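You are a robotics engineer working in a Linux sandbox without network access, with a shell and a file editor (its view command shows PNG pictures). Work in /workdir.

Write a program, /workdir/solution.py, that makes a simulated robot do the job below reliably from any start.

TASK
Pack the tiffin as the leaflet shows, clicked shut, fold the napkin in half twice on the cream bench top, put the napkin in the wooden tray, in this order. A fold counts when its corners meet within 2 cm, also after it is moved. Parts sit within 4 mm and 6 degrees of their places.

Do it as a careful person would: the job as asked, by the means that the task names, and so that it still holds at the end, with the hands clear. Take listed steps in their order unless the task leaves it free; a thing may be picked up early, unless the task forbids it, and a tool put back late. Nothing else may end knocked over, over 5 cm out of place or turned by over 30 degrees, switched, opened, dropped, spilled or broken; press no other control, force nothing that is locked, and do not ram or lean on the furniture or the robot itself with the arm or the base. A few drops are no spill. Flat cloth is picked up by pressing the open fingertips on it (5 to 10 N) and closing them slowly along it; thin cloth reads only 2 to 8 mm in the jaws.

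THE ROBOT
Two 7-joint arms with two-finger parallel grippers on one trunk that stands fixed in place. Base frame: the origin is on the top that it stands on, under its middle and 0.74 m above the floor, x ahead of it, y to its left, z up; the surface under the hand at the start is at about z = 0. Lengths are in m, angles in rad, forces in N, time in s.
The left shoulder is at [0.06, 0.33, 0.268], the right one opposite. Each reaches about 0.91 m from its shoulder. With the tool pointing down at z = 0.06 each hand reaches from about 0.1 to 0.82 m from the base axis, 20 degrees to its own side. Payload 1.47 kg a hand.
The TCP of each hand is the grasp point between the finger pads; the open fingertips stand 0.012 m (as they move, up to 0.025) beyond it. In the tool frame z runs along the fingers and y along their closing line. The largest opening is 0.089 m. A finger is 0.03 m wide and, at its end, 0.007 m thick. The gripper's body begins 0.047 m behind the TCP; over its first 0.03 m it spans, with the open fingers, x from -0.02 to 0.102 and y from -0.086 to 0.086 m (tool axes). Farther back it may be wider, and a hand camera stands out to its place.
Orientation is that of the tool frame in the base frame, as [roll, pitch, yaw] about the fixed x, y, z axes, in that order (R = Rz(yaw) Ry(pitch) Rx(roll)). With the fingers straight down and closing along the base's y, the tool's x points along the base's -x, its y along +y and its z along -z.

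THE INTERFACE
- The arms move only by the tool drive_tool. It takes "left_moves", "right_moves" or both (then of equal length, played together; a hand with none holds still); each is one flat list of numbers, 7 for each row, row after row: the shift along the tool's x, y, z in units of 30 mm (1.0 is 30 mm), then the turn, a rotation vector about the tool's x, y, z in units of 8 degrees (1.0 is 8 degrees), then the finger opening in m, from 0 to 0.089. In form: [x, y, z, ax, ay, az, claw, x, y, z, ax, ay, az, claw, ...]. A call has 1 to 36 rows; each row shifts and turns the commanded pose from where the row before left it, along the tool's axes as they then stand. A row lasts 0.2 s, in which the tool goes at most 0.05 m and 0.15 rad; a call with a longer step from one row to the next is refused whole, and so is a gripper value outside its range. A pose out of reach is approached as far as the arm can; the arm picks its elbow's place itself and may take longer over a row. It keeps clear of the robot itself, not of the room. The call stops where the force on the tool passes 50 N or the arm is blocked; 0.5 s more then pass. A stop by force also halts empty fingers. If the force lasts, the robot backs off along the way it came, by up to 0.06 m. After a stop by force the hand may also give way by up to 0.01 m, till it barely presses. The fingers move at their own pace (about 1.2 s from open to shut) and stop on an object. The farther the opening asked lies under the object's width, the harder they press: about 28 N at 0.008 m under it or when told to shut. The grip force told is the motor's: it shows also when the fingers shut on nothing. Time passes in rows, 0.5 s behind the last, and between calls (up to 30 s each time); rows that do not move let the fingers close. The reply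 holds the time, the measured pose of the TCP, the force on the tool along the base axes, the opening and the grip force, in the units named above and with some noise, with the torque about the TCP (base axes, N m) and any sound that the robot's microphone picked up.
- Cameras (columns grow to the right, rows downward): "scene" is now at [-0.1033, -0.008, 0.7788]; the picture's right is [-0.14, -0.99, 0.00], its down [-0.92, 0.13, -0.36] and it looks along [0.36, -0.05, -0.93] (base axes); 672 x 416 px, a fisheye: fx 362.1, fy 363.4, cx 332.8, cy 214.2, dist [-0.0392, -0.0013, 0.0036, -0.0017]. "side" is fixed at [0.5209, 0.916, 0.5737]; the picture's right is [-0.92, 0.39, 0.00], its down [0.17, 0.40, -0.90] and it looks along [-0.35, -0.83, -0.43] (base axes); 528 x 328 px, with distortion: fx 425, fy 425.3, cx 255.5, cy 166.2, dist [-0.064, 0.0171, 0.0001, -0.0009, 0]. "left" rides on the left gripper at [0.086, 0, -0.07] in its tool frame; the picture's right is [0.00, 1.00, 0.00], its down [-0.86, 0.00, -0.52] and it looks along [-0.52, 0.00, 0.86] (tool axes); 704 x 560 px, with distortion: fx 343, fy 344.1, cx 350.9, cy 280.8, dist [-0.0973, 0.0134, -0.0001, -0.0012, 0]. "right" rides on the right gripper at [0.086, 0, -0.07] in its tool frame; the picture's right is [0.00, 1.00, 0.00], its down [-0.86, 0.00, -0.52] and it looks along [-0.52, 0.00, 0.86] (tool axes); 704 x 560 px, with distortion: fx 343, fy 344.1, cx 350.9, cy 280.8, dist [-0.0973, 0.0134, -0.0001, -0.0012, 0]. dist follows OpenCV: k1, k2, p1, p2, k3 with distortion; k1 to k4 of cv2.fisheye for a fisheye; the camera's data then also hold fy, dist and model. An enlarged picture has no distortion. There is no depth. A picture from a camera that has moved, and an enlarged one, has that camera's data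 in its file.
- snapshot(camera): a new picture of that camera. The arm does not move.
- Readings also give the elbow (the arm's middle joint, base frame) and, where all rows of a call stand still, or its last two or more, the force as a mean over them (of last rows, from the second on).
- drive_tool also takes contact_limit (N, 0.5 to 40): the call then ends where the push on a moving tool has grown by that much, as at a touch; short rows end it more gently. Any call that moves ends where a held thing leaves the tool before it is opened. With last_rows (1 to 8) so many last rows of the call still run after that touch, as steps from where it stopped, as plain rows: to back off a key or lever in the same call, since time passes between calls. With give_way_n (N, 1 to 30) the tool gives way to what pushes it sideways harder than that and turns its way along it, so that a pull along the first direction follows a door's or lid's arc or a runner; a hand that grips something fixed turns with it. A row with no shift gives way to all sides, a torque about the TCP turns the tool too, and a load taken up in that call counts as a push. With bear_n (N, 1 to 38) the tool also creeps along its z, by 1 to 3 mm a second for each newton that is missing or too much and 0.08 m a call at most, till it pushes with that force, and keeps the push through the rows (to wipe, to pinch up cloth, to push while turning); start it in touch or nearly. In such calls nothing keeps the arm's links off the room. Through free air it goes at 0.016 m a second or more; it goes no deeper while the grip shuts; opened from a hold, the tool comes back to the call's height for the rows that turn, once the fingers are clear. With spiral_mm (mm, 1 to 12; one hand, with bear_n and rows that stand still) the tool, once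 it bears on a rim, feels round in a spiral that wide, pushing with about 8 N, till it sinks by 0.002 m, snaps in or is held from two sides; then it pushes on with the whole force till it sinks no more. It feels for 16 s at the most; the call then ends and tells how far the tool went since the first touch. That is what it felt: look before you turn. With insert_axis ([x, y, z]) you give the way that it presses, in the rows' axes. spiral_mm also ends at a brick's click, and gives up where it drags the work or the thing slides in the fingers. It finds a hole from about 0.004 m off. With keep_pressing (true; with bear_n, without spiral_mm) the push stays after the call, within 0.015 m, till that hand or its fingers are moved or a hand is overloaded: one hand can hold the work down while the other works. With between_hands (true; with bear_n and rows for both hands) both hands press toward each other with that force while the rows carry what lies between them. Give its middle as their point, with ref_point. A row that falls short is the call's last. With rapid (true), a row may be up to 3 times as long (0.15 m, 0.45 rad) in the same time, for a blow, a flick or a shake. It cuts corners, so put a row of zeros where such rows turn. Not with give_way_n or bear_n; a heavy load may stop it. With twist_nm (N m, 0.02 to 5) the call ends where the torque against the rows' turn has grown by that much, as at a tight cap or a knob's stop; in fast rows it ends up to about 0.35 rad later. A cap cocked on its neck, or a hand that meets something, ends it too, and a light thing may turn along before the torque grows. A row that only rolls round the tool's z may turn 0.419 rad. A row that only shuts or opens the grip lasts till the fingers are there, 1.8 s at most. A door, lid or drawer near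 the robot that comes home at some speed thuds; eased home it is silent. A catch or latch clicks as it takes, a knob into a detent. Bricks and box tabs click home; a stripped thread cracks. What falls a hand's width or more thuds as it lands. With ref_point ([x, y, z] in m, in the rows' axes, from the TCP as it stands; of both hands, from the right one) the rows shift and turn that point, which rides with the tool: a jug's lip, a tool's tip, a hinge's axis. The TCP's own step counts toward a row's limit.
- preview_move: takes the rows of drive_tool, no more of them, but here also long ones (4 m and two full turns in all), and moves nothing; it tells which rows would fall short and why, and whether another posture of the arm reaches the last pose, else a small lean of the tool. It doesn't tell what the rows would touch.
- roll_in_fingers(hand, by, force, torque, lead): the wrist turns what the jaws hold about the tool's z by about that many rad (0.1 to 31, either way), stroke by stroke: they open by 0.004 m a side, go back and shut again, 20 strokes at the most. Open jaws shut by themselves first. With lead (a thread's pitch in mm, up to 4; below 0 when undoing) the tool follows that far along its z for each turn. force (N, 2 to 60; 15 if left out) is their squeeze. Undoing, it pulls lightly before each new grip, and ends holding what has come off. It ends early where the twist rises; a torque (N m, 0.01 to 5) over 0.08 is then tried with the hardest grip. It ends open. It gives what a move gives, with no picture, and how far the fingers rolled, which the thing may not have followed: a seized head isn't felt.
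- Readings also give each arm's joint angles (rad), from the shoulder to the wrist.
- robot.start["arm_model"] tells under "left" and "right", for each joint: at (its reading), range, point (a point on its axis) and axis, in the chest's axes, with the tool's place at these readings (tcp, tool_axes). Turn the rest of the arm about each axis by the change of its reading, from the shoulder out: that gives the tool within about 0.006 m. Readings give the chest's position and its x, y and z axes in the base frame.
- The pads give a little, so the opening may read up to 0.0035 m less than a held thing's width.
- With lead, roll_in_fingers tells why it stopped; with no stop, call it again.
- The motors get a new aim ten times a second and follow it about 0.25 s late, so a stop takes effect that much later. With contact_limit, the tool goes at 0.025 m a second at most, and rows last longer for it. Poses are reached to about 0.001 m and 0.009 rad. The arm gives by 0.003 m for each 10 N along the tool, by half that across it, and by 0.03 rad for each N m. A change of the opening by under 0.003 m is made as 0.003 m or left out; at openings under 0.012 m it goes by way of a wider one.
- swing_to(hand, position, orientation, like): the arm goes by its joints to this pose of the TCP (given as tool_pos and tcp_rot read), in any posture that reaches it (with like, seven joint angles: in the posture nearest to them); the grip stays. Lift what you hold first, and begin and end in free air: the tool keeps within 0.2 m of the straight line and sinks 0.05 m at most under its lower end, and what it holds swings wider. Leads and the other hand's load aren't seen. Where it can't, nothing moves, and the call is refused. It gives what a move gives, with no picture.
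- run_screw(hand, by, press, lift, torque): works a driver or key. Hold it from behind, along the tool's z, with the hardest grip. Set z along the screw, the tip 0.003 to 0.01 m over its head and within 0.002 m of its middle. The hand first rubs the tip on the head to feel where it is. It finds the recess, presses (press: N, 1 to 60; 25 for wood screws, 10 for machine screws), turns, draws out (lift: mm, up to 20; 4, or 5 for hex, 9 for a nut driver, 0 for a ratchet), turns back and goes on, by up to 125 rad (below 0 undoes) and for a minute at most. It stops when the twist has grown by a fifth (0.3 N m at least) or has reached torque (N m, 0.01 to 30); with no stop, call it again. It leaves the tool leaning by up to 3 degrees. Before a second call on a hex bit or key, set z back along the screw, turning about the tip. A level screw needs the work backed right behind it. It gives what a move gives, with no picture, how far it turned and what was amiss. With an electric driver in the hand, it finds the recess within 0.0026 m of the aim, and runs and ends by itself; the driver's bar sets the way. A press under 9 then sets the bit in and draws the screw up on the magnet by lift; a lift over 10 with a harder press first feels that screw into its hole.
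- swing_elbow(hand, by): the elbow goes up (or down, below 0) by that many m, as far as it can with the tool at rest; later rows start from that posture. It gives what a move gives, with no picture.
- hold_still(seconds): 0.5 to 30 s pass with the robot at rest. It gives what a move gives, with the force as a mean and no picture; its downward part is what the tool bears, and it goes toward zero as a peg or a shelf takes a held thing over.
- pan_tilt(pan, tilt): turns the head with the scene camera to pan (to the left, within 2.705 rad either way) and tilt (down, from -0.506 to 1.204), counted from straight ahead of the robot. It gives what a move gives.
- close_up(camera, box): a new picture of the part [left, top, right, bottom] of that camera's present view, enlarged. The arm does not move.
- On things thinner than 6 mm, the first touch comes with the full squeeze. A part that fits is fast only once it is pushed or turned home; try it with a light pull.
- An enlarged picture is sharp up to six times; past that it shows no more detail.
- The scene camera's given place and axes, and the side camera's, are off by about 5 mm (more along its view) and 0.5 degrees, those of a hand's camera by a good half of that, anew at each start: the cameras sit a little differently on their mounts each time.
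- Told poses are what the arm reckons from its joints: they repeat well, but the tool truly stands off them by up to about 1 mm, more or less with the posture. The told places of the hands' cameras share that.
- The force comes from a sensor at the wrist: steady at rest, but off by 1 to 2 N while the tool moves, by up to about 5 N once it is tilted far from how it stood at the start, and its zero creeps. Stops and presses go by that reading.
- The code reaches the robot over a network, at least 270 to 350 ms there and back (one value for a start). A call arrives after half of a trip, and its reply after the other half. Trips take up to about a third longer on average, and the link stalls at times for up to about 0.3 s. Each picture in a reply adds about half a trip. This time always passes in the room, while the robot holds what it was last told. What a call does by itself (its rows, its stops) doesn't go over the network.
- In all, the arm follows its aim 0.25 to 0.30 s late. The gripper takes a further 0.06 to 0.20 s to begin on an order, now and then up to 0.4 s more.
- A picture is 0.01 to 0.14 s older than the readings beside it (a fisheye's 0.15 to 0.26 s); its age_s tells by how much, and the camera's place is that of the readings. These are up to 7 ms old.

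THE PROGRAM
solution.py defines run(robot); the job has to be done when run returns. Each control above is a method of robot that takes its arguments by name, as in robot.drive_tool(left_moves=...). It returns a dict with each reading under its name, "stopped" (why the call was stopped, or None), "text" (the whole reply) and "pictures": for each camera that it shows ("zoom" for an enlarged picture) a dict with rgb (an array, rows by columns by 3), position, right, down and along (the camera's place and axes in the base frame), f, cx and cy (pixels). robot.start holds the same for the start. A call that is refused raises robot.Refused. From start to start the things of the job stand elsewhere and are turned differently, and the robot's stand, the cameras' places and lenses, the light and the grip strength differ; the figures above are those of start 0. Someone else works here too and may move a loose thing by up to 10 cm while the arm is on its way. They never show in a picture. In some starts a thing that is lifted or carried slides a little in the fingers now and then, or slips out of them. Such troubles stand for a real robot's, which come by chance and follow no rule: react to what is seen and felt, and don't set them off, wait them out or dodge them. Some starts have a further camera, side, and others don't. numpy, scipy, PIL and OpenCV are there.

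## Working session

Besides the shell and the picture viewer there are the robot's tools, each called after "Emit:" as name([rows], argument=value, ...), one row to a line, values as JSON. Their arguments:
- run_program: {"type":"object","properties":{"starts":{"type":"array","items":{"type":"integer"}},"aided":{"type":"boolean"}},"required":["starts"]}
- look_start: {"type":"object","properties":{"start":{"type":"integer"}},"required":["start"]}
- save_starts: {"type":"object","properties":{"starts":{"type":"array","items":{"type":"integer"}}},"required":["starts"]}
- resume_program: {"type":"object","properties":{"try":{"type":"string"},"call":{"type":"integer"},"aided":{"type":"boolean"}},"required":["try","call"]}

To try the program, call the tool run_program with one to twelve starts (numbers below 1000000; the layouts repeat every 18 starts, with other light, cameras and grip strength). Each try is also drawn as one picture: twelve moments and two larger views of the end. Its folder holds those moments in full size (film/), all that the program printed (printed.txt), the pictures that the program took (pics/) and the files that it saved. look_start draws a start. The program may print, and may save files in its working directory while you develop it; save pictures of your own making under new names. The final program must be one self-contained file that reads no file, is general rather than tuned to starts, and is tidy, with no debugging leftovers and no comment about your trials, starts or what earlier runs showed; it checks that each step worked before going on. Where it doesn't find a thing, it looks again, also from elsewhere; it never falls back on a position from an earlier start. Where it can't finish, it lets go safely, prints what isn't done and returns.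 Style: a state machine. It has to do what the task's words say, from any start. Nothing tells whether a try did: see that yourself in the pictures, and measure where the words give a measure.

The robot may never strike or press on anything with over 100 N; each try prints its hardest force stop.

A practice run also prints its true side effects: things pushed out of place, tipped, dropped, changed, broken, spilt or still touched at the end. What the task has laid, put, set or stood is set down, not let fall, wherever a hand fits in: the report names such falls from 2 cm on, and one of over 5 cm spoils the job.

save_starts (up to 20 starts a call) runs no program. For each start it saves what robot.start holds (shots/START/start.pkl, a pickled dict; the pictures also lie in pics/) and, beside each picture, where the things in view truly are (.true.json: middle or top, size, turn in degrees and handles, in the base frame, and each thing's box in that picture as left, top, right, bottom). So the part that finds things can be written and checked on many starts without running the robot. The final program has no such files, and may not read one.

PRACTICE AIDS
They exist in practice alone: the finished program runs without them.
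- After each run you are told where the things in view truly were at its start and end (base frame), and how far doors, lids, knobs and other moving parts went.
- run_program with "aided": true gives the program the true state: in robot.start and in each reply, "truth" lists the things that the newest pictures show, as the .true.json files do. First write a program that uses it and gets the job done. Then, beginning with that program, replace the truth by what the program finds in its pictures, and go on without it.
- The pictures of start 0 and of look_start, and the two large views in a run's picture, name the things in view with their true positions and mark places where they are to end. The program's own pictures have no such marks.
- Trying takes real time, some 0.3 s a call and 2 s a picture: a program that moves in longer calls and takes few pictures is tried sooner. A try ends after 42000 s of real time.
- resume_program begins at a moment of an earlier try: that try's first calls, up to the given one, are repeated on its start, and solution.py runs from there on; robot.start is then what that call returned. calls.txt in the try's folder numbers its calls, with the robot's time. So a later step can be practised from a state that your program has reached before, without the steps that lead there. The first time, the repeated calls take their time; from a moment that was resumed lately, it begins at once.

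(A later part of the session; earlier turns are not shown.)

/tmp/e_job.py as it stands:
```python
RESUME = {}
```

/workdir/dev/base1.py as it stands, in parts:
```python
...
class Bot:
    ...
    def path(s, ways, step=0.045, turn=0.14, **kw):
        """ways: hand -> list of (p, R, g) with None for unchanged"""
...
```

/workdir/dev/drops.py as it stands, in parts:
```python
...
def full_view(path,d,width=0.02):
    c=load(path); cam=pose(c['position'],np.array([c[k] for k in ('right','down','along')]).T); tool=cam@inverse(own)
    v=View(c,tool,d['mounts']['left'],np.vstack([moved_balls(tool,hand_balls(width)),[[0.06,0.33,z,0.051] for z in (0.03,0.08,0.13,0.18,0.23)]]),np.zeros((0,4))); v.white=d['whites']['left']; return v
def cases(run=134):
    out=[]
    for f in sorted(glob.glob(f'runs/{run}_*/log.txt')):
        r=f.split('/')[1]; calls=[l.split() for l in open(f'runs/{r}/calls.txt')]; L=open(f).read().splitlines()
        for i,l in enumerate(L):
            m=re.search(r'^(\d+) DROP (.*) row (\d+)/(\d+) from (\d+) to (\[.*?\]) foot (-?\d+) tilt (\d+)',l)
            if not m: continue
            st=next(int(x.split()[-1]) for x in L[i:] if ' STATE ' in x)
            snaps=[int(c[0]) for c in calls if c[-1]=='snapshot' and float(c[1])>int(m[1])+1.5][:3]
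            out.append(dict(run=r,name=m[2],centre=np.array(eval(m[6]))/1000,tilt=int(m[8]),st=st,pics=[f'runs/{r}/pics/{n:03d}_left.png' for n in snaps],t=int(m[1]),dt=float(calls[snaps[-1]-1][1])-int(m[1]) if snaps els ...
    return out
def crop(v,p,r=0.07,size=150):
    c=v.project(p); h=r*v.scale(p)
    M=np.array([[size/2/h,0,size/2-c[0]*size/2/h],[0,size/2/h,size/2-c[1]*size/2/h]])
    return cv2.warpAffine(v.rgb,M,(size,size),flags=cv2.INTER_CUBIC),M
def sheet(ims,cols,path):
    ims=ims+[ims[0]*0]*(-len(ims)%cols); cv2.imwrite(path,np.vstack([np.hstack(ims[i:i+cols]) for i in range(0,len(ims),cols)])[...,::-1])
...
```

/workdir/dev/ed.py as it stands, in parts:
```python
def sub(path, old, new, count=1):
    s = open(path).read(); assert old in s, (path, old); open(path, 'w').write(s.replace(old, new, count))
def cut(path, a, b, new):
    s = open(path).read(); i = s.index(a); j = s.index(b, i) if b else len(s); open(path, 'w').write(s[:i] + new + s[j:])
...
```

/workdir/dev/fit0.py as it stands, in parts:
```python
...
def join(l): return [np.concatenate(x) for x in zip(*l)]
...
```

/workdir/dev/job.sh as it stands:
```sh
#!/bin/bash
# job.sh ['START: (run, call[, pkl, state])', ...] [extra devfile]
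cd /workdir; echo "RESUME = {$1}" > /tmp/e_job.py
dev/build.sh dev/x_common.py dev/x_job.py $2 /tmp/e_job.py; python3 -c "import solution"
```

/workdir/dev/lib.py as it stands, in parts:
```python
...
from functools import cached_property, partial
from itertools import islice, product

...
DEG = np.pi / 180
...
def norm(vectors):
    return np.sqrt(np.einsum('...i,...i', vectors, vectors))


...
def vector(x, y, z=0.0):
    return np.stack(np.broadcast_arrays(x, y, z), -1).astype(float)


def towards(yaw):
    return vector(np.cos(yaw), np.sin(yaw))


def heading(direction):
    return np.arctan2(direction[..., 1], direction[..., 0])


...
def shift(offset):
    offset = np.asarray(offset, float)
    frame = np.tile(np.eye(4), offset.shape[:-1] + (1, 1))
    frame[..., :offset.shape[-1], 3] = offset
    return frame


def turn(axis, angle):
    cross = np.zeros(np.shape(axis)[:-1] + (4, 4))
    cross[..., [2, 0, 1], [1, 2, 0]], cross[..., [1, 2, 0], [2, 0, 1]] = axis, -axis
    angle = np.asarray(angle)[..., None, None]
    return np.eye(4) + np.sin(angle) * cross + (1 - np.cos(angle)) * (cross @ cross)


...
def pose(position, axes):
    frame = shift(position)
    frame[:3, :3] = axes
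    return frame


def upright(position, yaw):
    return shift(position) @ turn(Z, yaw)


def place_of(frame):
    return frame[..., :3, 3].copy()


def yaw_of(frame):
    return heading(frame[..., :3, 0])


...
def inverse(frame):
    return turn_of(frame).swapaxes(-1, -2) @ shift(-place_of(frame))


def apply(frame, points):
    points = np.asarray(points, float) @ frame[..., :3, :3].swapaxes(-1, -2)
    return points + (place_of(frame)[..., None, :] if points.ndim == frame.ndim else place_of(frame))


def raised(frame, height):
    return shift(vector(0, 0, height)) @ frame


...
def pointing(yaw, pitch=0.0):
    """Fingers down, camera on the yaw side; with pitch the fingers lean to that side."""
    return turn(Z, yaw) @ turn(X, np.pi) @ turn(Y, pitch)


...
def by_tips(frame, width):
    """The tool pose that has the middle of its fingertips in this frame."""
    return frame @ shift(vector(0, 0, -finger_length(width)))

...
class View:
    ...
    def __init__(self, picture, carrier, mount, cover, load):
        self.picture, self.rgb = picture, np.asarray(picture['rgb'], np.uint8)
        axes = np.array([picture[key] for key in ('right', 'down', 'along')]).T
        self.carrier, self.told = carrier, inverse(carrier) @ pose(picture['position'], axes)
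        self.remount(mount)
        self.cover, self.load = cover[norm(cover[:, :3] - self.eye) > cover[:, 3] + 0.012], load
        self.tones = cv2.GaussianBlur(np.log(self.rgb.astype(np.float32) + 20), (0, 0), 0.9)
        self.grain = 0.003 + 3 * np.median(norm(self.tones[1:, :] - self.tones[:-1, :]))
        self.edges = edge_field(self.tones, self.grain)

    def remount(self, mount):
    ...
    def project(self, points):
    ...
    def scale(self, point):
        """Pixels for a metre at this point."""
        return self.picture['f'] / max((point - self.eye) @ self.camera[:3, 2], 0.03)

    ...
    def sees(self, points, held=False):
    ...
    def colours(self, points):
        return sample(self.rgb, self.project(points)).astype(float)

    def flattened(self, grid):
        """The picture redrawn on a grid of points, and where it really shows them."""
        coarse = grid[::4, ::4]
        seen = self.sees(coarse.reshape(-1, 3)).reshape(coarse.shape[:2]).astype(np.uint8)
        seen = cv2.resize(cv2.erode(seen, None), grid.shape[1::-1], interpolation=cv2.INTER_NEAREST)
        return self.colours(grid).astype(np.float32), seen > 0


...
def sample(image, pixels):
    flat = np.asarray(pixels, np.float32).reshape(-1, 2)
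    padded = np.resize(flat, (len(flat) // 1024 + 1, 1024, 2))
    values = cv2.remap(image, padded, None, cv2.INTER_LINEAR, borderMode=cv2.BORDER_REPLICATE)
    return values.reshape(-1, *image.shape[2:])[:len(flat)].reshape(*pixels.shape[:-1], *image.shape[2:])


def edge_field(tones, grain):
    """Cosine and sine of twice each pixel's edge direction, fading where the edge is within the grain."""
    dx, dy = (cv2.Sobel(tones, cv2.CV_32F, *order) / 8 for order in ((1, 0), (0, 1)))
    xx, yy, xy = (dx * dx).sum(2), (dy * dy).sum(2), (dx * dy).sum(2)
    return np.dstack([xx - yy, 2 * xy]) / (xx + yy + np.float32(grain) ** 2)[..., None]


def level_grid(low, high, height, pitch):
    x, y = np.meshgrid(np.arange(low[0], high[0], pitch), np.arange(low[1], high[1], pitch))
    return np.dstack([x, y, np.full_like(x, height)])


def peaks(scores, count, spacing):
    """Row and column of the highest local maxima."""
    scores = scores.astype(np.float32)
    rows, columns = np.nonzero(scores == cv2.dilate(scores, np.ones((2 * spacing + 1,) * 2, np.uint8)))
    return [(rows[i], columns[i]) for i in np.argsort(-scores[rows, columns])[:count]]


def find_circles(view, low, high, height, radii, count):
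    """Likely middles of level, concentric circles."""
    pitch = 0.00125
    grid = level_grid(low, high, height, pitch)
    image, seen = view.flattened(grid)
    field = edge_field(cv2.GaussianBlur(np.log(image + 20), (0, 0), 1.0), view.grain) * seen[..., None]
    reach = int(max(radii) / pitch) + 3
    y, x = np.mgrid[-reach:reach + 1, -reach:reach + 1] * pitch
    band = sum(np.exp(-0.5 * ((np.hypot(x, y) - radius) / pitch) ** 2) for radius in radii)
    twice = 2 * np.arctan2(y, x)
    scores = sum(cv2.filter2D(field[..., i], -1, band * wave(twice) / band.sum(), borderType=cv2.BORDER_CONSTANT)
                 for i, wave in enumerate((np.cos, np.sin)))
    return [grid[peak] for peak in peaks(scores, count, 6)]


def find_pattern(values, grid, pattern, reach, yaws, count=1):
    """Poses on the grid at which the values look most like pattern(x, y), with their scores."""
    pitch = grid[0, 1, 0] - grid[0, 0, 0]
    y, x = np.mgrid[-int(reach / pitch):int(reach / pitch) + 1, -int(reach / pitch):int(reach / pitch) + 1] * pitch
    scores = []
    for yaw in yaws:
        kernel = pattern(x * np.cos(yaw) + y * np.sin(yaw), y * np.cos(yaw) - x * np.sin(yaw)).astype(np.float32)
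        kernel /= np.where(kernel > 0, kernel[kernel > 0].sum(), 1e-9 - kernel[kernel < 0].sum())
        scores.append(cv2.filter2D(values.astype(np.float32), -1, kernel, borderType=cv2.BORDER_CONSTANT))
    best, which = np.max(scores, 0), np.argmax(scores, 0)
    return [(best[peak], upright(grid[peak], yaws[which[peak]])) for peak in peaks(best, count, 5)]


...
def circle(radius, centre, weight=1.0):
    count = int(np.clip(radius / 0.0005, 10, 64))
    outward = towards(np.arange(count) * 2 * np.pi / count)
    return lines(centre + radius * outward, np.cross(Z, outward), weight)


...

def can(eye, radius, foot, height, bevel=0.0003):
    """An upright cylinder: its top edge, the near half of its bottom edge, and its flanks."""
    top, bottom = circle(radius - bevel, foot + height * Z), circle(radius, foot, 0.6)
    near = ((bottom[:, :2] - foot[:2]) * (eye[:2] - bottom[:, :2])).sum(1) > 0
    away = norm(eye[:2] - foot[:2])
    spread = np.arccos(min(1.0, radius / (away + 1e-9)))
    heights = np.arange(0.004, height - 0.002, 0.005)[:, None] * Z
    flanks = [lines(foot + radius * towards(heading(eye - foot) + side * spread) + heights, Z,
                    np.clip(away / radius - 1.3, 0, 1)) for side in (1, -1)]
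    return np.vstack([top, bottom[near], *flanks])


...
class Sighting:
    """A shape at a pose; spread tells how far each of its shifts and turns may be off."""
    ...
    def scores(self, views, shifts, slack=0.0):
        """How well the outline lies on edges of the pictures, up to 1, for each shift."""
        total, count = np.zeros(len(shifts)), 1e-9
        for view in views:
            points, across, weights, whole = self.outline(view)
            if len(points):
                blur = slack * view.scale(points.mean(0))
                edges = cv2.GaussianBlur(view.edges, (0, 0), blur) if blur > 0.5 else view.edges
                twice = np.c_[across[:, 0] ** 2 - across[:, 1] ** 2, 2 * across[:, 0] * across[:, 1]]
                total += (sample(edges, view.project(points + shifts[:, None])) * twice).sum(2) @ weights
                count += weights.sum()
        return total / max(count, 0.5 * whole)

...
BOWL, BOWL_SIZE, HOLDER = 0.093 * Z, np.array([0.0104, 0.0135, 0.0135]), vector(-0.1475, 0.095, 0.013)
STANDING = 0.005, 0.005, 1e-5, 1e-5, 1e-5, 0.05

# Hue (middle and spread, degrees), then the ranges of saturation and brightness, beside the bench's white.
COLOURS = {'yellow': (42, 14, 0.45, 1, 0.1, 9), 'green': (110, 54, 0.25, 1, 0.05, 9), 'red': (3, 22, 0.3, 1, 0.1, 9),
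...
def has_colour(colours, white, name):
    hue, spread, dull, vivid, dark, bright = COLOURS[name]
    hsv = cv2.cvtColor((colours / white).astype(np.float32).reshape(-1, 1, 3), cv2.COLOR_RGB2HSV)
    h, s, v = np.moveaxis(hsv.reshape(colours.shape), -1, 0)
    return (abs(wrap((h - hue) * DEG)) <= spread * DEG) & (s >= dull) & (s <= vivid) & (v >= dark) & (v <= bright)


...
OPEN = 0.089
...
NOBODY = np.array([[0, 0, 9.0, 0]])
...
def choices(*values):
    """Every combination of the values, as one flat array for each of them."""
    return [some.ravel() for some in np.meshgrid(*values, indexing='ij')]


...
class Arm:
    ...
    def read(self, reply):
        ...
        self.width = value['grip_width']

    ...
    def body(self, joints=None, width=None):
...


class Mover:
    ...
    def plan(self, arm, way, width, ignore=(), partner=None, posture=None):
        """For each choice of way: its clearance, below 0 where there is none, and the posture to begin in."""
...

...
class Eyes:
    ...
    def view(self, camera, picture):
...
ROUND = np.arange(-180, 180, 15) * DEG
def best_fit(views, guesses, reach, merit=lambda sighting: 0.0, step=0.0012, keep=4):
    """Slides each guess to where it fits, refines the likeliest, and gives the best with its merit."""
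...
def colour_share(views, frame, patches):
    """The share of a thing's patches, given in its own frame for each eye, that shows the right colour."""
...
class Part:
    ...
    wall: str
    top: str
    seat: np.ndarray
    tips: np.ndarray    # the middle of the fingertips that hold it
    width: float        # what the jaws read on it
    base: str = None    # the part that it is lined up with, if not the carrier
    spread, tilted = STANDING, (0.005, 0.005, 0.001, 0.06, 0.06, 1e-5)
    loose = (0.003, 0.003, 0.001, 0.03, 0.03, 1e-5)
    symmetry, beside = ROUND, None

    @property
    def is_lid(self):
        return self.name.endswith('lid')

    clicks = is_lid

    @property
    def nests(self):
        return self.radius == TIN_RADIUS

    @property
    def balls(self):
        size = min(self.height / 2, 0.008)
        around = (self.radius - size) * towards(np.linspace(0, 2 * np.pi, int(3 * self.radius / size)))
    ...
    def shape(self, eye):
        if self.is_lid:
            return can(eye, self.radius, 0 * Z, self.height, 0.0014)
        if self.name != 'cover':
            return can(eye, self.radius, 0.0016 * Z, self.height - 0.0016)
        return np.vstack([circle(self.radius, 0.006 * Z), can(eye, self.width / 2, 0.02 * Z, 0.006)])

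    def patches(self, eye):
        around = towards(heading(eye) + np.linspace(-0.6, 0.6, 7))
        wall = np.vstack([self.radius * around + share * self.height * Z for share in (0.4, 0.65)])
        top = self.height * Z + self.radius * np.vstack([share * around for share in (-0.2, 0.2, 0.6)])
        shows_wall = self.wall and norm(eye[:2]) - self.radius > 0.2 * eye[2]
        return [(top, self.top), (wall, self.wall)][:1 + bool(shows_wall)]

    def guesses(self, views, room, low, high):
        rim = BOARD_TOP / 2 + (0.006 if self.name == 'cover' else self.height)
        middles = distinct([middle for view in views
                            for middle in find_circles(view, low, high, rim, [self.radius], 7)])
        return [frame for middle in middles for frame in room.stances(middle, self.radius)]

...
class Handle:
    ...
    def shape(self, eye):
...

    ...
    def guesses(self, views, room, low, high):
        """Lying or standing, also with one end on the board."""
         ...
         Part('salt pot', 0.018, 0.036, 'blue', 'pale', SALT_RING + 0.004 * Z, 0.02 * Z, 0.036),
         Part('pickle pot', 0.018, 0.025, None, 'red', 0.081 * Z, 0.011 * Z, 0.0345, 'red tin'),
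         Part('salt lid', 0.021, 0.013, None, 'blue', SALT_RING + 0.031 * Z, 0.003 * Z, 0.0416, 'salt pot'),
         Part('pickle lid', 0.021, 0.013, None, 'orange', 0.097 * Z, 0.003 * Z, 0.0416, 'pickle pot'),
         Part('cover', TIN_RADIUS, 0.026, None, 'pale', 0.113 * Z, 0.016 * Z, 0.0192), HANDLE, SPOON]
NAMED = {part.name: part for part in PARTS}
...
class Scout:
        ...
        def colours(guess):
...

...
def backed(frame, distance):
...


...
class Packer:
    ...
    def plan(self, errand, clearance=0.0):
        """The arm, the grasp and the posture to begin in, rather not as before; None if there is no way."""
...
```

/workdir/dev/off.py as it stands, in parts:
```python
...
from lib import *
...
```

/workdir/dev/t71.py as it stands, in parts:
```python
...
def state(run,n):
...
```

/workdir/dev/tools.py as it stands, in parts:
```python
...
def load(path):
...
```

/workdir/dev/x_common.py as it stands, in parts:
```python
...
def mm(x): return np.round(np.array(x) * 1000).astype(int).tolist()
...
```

View /workdir/v/a.png

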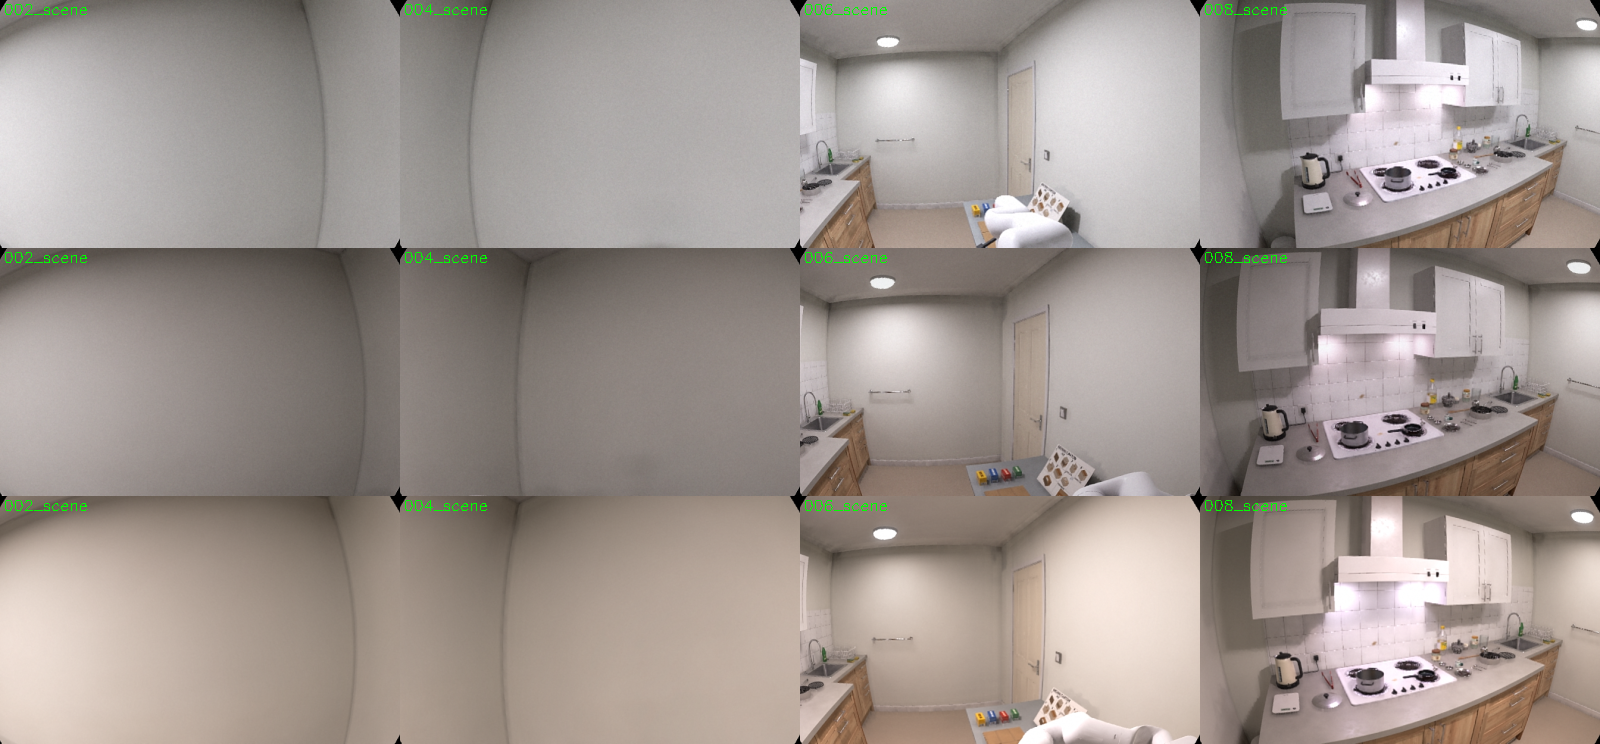

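```bash
cd /workdir && ls runs/134_start144/pics | grep -E "_left.png" | head -20 | tr '\n' ' '; grep snapshot runs/134_start144/calls.txt | head -20 | awk '{printf $1" "}'; head -3 runs/134_start144/calls.txt; grep -c . runs/134_start144/calls.txt; grep -v -E "drive_tool$|swing_to$|close_up$|snapshot$" runs/134_start144/calls.txt | head -5; ls runs/134_start144/pics | grep 20[0-9]_
```

```text
000_left.png 008_left.png 066_left.png 069_left.png 071_left.png 085_left.png 092_left.png 095_left.png 097_left.png 110_left.png 112_left.png 114_left.png 128_left.png 134_left.png 137_left.png 139_left.png 141_left.png 143_left.png 146_left.png 148_left.png 5 6 7 50 52 54 66 72 74 76 87 89 91 103 109 111 113 115 117 119 1 1.7 s drive_tool
2 5.2 s swing_to
3 8.7 s swing_to
756
4 10.3 s pan_tilt
65 173.2 s hold_still
102 239.2 s hold_still
150 328.0 s hold_still
184 384.6 s hold_still
201_left.json
201_left.png
209_zoom.json
209_zoom.png
```

```bash
cd /workdir && python3 - <<'E'
s=open('dev/drops.py').read()
s=s.replace("L=open(f).read().splitlines()\n","L=open(f).read().splitlines()\n        pic=dict(zip([int(c[0]) for c in calls if c[-1] in ('snapshot','close_up')],[p for p in sorted(glob.glob(f'runs/{r}/pics/*.png'),key=lambda p:int(p.split('/')[-1].split('_')[0])) if '/000_' not in p]))\n")
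s=s.replace("pics=[f'runs/{r}/pics/{n:03d}_left.png' for n in snaps]","pics=[pic[n] for n in snaps],later=[pic[n] for n in pic if snaps and n>snaps[-1]][:6]")
open('dev/drops.py','w').write(s)
E
python3 dev/drops.py
```

```text
144 124
```

View /workdir/v/a.png

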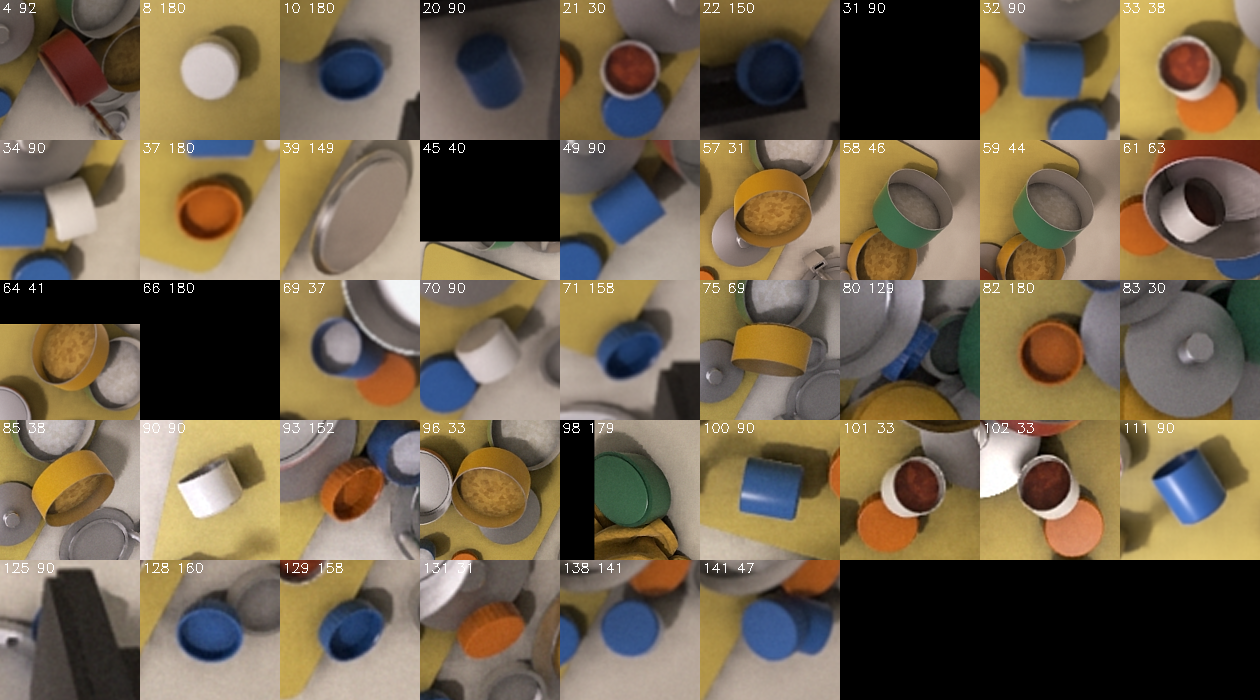

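```bash
cd /workdir; cat > dev/t82.py <<'E'
import sys; sys.path.insert(0,'dev')
from t71 import *
for f in sorted(glob.glob('runs/13[04]_*/log.txt')):
    L=open(f).read().splitlines(); r=f.split('/')[1]
    i=[i for i,l in enumerate(L) if 'STATE park' in l]
    n=[int(l.split()[-1]) for l in L[i[-1]:] if 'STATE pack' in l] if i else []
    if not n: continue
    d,m,e,k,p=state(r,n[0]); h=k.places['spoon']; h=upright(place_of(h),yaw_of(h))
    yaw,pitch=choices((0,np.pi),np.array([90,80,70,60])*DEG)
    g=by_tips(shift(0.06*Z)@pointing(yaw,pitch),0.011)
    way=[raised(h@g,z) for z in (0.08,0.012)]+[backed(raised(h@g,0.012),0.04)]
    gaps,post=m.plan(m.left,way,0.02,['spoon'],m.right.body(m.resting[m.right],OPEN))
    print(r,mm(place_of(h)[:2]),round(yaw_of(h)/DEG),mm(place_of(k.carrier)[:2]),mm(np.maximum(gaps,-.001)),mm(np.maximum(m.plan(m.left,way,0.02,['spoon','carrier'],NOBODY)[0],-.001)))
E
python3 dev/t82.py
```

```text
130_start101 [205, 370] 1 [422, 316] [-1, -1, -1, -1, -1, -1, -1, -1] [-1, -1, -1, -1, -1, -1, -1, -1]
130_start103 [206, 570] 0 [423, 515] [14, 23, 17, 19, -1, -1, -1, -1] [14, 23, 17, 19, -1, -1, -1, 19]
130_start90 [206, 269] -1 [423, 214] [-1, -1, -1, -1, -1, -1, -1, -1] [-1, -1, -1, -1, -1, -1, 4, -1]
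130_start91 [201, 373] 1 [415, 310] [-1, -1, -1, -1, -1, -1, -1, -1] [-1, -1, -1, -1, -1, -1, -1, -1]
130_start92 [205, 570] 0 [423, 515] [14, 22, 16, 18, -1, -1, -1, 1] [14, 22, 16, 18, -1, -1, -1, 19]
130_start93 [205, 570] 0 [422, 514] [13, 24, 17, 19, -1, -1, -1, -1] [13, 24, 17, 19, -1, -1, -1, 18]
130_start94 [203, 368] 2 [420, 316] [-1, -1, -1, -1, -1, -1, -1, -1] [-1, -1, -1, -1, -1, -1, -1, -1]
130_start97 [203, 571] 1 [421, 516] [14, 22, 16, 18, -1, -1, -1, 2] [14, 22, 16, 18, -1, -1, -1, 19]
130_start99 [209, 578] -1 [424, 516] [14, 27, 21, 22, -1, -1, -1, 1] [14, 27, 21, 22, -1, -1, -1, 15]
134_start144 [205, 268] 0 [423, 215] [-1, -1, -1, -1, -1, -1, -1, -1] [-1, -1, -1, -1, -1, -1, 4, -1]
134_start146 [205, 570] 0 [422, 516] [12, 23, 17, 19, -1, -1, -1, -1] [12, 23, 17, 19, -1, -1, -1, 18]
134_start156 [205, 372] 1 [423, 317] [-1, -1, -1, -1, -1, -1, -1, -1] [-1, -1, -1, -1, -1, -1, -1, -1]
134_start158 [206, 569] -1 [421, 514] [12, 24, 18, 19, -1, -1, -1, -1] [12, 24, 18, 19, -1, -1, -1, 17]
```

```bash
cd /workdir && mkdir -p dev/src_133 && cp src/*.py dev/src_133/ && cat dev/ed.py && PYTHONPATH=dev python3 - <<'E'
from ed import *
sub(V, '''        self.edges = edge_field(self.tones, self.grain)
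''', '''        self.fields = {0: edge_field(self.tones, self.grain)}

    def edges(self, blur):
        """The edge field, blurred by about so many pixels."""
        blur = round(4 * blur) / 4 * (blur > 0.5)
        if blur not in self.fields:
            self.fields[blur] = cv2.GaussianBlur(self.fields[0], (0, 0), blur)
        return self.fields[blur]
''')
sub(V, '''                blur = slack * view.scale(points.mean(0))
                edges = cv2.GaussianBlur(view.edges, (0, 0), blur) if blur > 0.5 else view.edges
''', '''                edges = view.edges(slack * view.scale(points.mean(0)))
''')
cut(V, 'def find_circles(', 'def find_pattern(', '''def roundness(view, grid, radii):
    """For each point of a level grid, how well edges run round it at these radii."""
    pitch = grid[0, 1, 0] - grid[0, 0, 0]
    image, seen = view.flattened(grid)
    field = edge_field(cv2.GaussianBlur(np.log(image + 20), (0, 0), 1.0), view.grain) * seen[..., None]
    reach = int(max(radii) / pitch) + 3
    y, x = np.mgrid[-reach:reach + 1, -reach:reach + 1] * pitch
    band = sum(np.exp(-0.5 * ((np.hypot(x, y) - radius) / pitch) ** 2) for radius in radii)
    twice = 2 * np.arctan2(y, x)
    return sum(cv2.filter2D(field[..., i], -1, band * wave(twice) / band.sum(), borderType=cv2.BORDER_CONSTANT)
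               for i, wave in enumerate((np.cos, np.sin)))


def find_circles(view, low, high, height, radii, count):
    """Likely middles of level, concentric circles."""
    grid = level_grid(low, high, height, 0.00125)
    return [grid[peak] for peak in peaks(roundness(view, grid, radii), count, 6)]


''')
cut(V, 'def can(', '    away = norm(eye[:2] - foot[:2])', '''def can(eye, radius, foot, height, bevel=0.0003):
    """A cylinder along z: the edge of the end that faces the eye, the near half of the other, and its flanks."""
    below, above = eye[2] < foot[2], eye[2] > foot[2] + height
    ends = (circle(radius - bevel, foot + height * Z), above), (circle(radius, foot, 1 if below else 0.6), below)
    edges = [end[facing | (((end[:, :2] - foot[:2]) * (eye[:2] - end[:, :2])).sum(1) > 0)] for end, facing in ends]
''')
sub(V, 'np.vstack([top, bottom[near], *flanks])', 'np.vstack(edges + flanks)')
E
grep -n "\.edges" src/*.py; dev/job.sh; cat > dev/t83.py <<'E'
from drops import *
C=cases(); ims=[]
for i,c in enumerate(C):
    if c['name']=='spoon':
        d=pickle.load(open(f"runs/{c['run']}/st_{c['st']}.pkl",'rb'))
        for p in c['pics']: ims.append(crop(full_view(p,d),c['centre'],0.08,200)[0])
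for i in (10,37,82,128,129,93):
    c=C[i]; d=pickle.load(open(f"runs/{c['run']}/st_{c['st']}.pkl",'rb')); z=[p for p in c['later'] if 'zoom' in p]
    if z: ims.append(crop(full_view(z[0],d),c['centre'],0.035,200)[0])
sheet(ims,6,'v/a.png')
E
python3 dev/t83.py
```

```text
def sub(path, old, new, count=1):
    s = open(path).read(); assert old in s, (path, old); open(path, 'w').write(s.replace(old, new, count))
def cut(path, a, b, new):
    s = open(path).read(); i = s.index(a); j = s.index(b, i) if b else len(s); open(path, 'w').write(s[:i] + new + s[j:])
B, V, H, M, EY, F, T, G, S, P, N = ('/workdir/src/' + n + '.py' for n in '10_base 20_see 25_shapes 30_move 35_eyes 40_find 42_things 45_gingham 50_scout 55_pack 60_napkin'.split())
src/20_see.py:222:                edges = view.edges(slack * view.scale(points.mean(0)))
```

View /workdir/v/a.png

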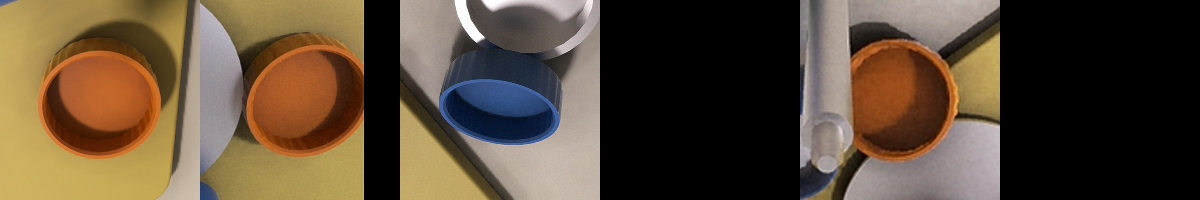

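```bash
cd /workdir && PYTHONPATH=dev python3 - <<'E'
from ed import *
open(F,'a').write('''

def find_lumps(views, part, low, high, count):
    """Likely middles of a roundish thing of the part's size and colours, at any height."""
    pitch, scores = part.radius / 14, []
    grids = np.array([level_grid(low, high, height, pitch) for height in np.arange(0.01, 0.15, 0.013)])
    for grid, view in product(grids, views):
        image = view.colours(grid)
        share = np.max([has_colour(image, view.white, colour) for colour in (part.wall, part.top)], axis=0)
        scores.append(roundness(view, grid, part.radius * np.array([0.8, 0.95, 1.1])) * cv2.blur(1.0 * share, (15, 15)))
    scores = np.reshape(scores, (len(grids), len(views), *grids.shape[1:3])).sum(1)
    return [grids[scores.argmax(0)[peak]][peak] for peak in peaks(scores.max(0), count, 8)]


def find_tumbled(views, part, low, high, count):
    """Likely poses of a part that may lie anyhow."""
    step = max(part.radius / 9, 0.002)
    shifts = step * vector(*choices(range(-3, 4), range(-3, 4), range(-6, 7, 3)))
    for middle in find_lumps(views, part, low, high, count):
        frames = shift(middle) @ part.attitudes @ shift(-part.middle)
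        scores = np.array([Sighting(part.shape, frame).scores(views, shifts, step / 2) for frame in frames])
        frames = shift(shifts[scores.argmax(1)]) @ frames
        merits = scores.max(1) + [0.3 * colour_share(views, frame, part.patches) for frame in frames]
        yield from frames[np.argsort(-merits)[:6]]
''')
sub(T,'''    symmetry, beside = ROUND, None

''','''    symmetry, beside = ROUND, None
    attitudes = turn(Z, 2.4 * np.arange(150)) @ turn(Y, np.arccos(np.linspace(1, -1, 150)))

    @property
    def middle(self):
        return (0.006 if self.name == 'cover' else self.height / 2) * Z

''')
sub(T,'''        if self.is_lid:
            return can(''','''        if self.is_lid and eye[2] < -0.4 * norm(eye):
            rim, floor = (circle(self.radius - 0.0023, depth * Z) for depth in (0, 0.0105))
            return np.vstack([can(eye, self.radius, 0 * Z, self.height), rim, floor[floor[:, :2] @ eye[:2] < 0]])
        if self.is_lid:
            return can(''')
cut(T,'        top = self.height * Z + self.radius','    def guesses(self, views, room, low, high):','''        face = self.radius * np.vstack([share * around for share in (-0.2, 0.2, 0.6)])
        rise, sideways = eye[2] / norm(eye), norm(eye[:2]) - self.radius > 0.2 * abs(eye[2])
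        patches = (face + self.height * Z, self.top), (face, self.wall), (wall, self.wall)
        return compress(patches, (rise > 0.55, rise < -0.4, sideways and (self.height > 0.03 or rise <= 0.55)))

''')
sub(T,"0.025, None, 'red'","0.025, 'pale', 'red'"); sub(T,"None, 'blue'","'blue', 'blue'"); sub(T,"None, 'orange'","'orange', 'orange'"); sub(T,"0.026, None, 'pale'","0.026, 'pale', 'pale'")
sub(B,'import islice','import compress, islice')
sub(H,"1e-5, 1e-5, 0.05\n","1e-5, 1e-5, 0.05\nTUMBLED = 0.005, 0.005, 0.006, 0.15, 0.15, 0.15\n")
E
dev/job.sh; cat > dev/t84.py <<'E'
from drops import *
import time
from multiprocessing import Pool
C=cases()
def one(i):
    c=C[i]; d=pickle.load(open(f"runs/{c['run']}/st_{c['st']}.pkl",'rb')); part=NAMED[c['name']]; views=[full_view(p,d) for p in c['pics']]
    if sum(v.sees(c['centre'][None])[0] for v in views)<3: return ''
    t=time.time(); mid=c['centre']+[0.03,-0.05,0]
    lumps=find_lumps(views,part,mid-0.2,mid+0.2,8); ds=[norm((l-c['centre'])*[1,1,.4]) for l in lumps]
    frames=list(find_tumbled(views,part,mid-0.2,mid+0.2,3)); col=lambda g:colour_share(views,g.pose,part.patches)
    s,me=best_fit(views,[Sighting(part.shape,f,TUMBLED) for f in frames],0.004,col,0.002,keep=6)
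    err=apply(s.pose,part.height/2*Z)-c['centre']; tilt=round(np.arccos(s.pose[2,2])/DEG); bad=norm(err)>0.005 or abs(tilt-c['tilt'])>8
    return f"\n{i} {c['name']} t{c['tilt']} lump#{np.argmin(ds)} {mm(lumps[np.argmin(ds)]-c['centre'])} -> {mm(err)} t{tilt} {me-col(s):.2f} {col(s):.2f} {time.time()-t:.0f}s" if bad else f" [{me-col(s):.2f}/{col(s):.1f}]"
if __name__=='__main__':
    ids=[int(a) for a in sys.argv[1:]] or [i for i,c in enumerate(C) if c['name'] not in('handle','spoon') and c['dt']<40 and c['centre'][2]>0 and (c['tilt']>8 or i%3==0)]
    print(''.join(Pool(2).map(one,ids)))
E
OMP_NUM_THREADS=1 timeout 570 python3 dev/t84.py
```

```text
0 yellow tin t0 lump#0 [-1, -4, 20] -> [3, -1, -6] t2 0.90 1.00 3s [0.81/1.0] [0.89/1.0]
8 pickle pot t180 lump#0 [2, -1, 14] -> [-45, -97, 12] t134 0.62 0.92 4s [0.82/1.0]
10 salt lid t180 lump#0 [0, -1, 3] -> [-1, -1, -4] t4 0.92 1.00 4s
15 yellow tin t20 lump#0 [-4, 2, -15] -> [-11, 2, -14] t132 0.81 1.00 3s [0.89/0.9] [0.84/1.0]
22 salt lid t150 lump#0 [-2, -1, -2] -> [-3, -1, -1] t35 0.87 1.00 4s
27 yellow tin t10 lump#0 [2, -1, -16] -> [0, -1, -2] t167 0.88 1.00 4s
32 salt pot t90 lump#1 [0, -1, 9] -> [-41, -45, -18] t156 0.80 1.00 4s [0.90/1.0]
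34 pickle pot t90 lump#0 [0, 1, 9] -> [-147, 130, -30] t76 0.60 1.00 4s
37 pickle lid t180 lump#0 [1, 4, 7] -> [-1, 0, -4] t5 0.91 1.00 4s
39 cover t149 lump#0 [5, -4, -6] -> [-99, -87, 47] t18 0.65 1.00 3s [0.88/1.0] [0.92/1.0] [0.88/1.0]
49 salt pot t90 lump#1 [1, 3, 9] -> [-57, 13, -17] t161 0.79 1.00 4s
54 cover t0 lump#0 [42, -32, 1] -> [115, -156, -9] t12 0.51 1.00 3s
57 yellow tin t31 lump#0 [2, -1, -17] -> [-1, -2, -1] t147 0.88 0.95 3s
58 green tin t46 lump#0 [-1, 5, -2] -> [2, -2, -4] t46 0.81 1.00 4s
59 green tin t44 lump#0 [-1, 5, -1] -> [2, -3, -4] t44 0.82 1.00 4s
60 salt pot t0 lump#0 [0, -3, 9] -> [-59, 15, -15] t147 0.49 0.93 4s [0.89/1.0]
64 yellow tin t41 lump#0 [-1, 2, -1] -> [0, 2, -1] t136 0.84 1.00 3s [0.85/1.0]
70 pickle pot t90 lump#2 [-2, 2, 9] -> [7, -67, -19] t144 0.74 1.00 4s
71 salt lid t158 lump#0 [-4, -1, -4] -> [-1, 0, -2] t25 0.86 1.00 5s [0.89/1.0]
75 yellow tin t69 lump#0 [2, 2, -19] -> [-3, -2, -3] t110 0.81 1.00 4s [0.87/1.0] [0.81/1.0]
80 salt lid t129 lump#1 [0, -4, -14] -> [4, -8, -7] t113 0.39 1.00 4s [0.81/1.0]
82 pickle lid t180 lump#0 [-2, -1, -6] -> [-1, -1, -3] t6 0.85 1.00 5s
83 cover t30 lump#1 [-7, -1, -1] -> [36, 69, 4] t2 0.63 1.00 4s [0.87/1.0] [0.87/1.0] [0.59/1.0]
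93 pickle lid t152 lump#0 [0, -2, -5] -> [1, -2, -2] t29 0.82 1.00 5s [0.84/1.0] [0.80/1.0]
100 salt pot t90 lump#1 [1, 2, 9] -> [-18, -139, -17] t158 0.76 1.00 5s [0.86/1.0] [0.79/1.0]
104 salt lid t12 lump#0 [1, 7, 12] -> [1, -2, -4] t30 0.57 1.00 5s
106 yellow tin t25 lump#0 [2, -20, -20] -> [2, -7, -8] t38 0.87 0.67 4s
111 salt pot t90 lump#1 [2, -1, 9] -> [-7, -146, -17] t159 0.81 1.00 5s [0.90/1.0]
117 cover t15 lump#2 [2, -1, -14] -> [86, 147, 29] t5 0.73 1.00 4s [0.90/1.0] [0.85/1.0] [0.87/1.0]
125 salt pot t90 lump#2 [5, 1, 18] -> [72, 57, -7] t158 0.79 1.00 5s [0.79/0.9]
128 salt lid t160 lump#0 [-2, 1, -3] -> [-1, -1, -3] t18 0.83 1.00 5s
129 salt lid t158 lump#0 [-2, -2, -4] -> [-1, -2, -3] t23 0.87 1.00 5s [0.80/1.0] [0.86/1.0] [0.81/1.0] [0.82/1.0] [0.57/1.0]
```

```bash
cd /workdir && cat > dev/t85.py <<'E'
from drops import *
from multiprocessing import Pool
C=cases()
def rough(v,part,f):
    eye=apply(inverse(f),v.eye); z=part.height*(eye[2]>0)
    pts=np.array([part.radius*np.linspace(0.4,-0.8,13)[:,None]*towards(heading(eye)+a) for a in (-0.5,0,0.5)])+z*Z
    t=sample(v.tones,v.project(apply(f,pts.reshape(-1,3)))).reshape(3,13,3).max(-1)
    return np.median(abs(t[:,3:]-t[:,:-3]).max(1)), abs(eye[2])/norm(eye)
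def one(i):
    c=C[i]; d=pickle.load(open(f"runs/{c['run']}/st_{c['st']}.pkl",'rb')); part=NAMED[c['name']]; views=[full_view(p,d) for p in c['pics']]
    if sum(v.sees(c['centre'][None])[0] for v in views)<3: return None
    mid=c['centre']; frames=list(find_tumbled(views,part,mid-1.5*part.radius,mid+1.5*part.radius,1)); col=lambda g:colour_share(views,g.pose,part.patches)
    s,me=best_fit(views,[Sighting(part.shape,f,TUMBLED) for f in frames],0.004,col,0.002,keep=6)
    z=[full_view(p,d) for p in c['later'][:2] if 'zoom' in p]
    return (c['tilt']>90)==part.is_lid, f"{i}:"+','.join(f"{100*rough(v,part,s.pose)[0]:.0f}" for v in views+z)
ids=[i for i,c in enumerate(C) if (c['name'] in('yellow tin','salt lid','pickle lid') or c['tilt']>130) and c['dt']<40 and c['centre'][2]>0]
R=[r for r in Pool(2).map(one,ids) if r]
for o in (True,False): print('open' if o else 'closed',' '.join(t for k,t in R if k==o))
E
OMP_NUM_THREADS=1 timeout 570 python3 dev/t85.py
```

```text
open 0:53,17,27,93,93 10:43,37,31 15:28,26,23,43 22:29,16,19,37,25 27:14,23,39,86,86 37:68,42,17,80,78 43:27,26,20,81,93 56:61,64,26,82,98 57:35,28,23,23 64:26,18,24,11 71:25,25,9,10,61 75:29,8,18 80:29,2,5 82:66,23,16 85:30,22,17,80 93:18,14,7,21,27 95:38,16,24,104,105 96:63,27,25,22 106:63,43,27,30 120:30,28,22,83,86 128:70,61,37,87 129:23,24,9,0,0 134:2,1,1,0,0
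closed 8:2,1,2 9:3,3,2,5,5 23:2,5,7,2,6 35:1,4,4,1,38 39:1,1,5 53:6,4,3,2 62:4,2,2,6,4 72:1,3,9,1,35 81:2,3,7,2,35 91:2,6,7,13,18 103:5,9,6,3,6 104:23,7,9,4,4 114:2,5,7,4,4 115:1,2,3,2,28 130:1,2,3,1,31 131:4,6,7 138:5,2,9 141:7,6,2,23 142:4,6,8,3,4
```

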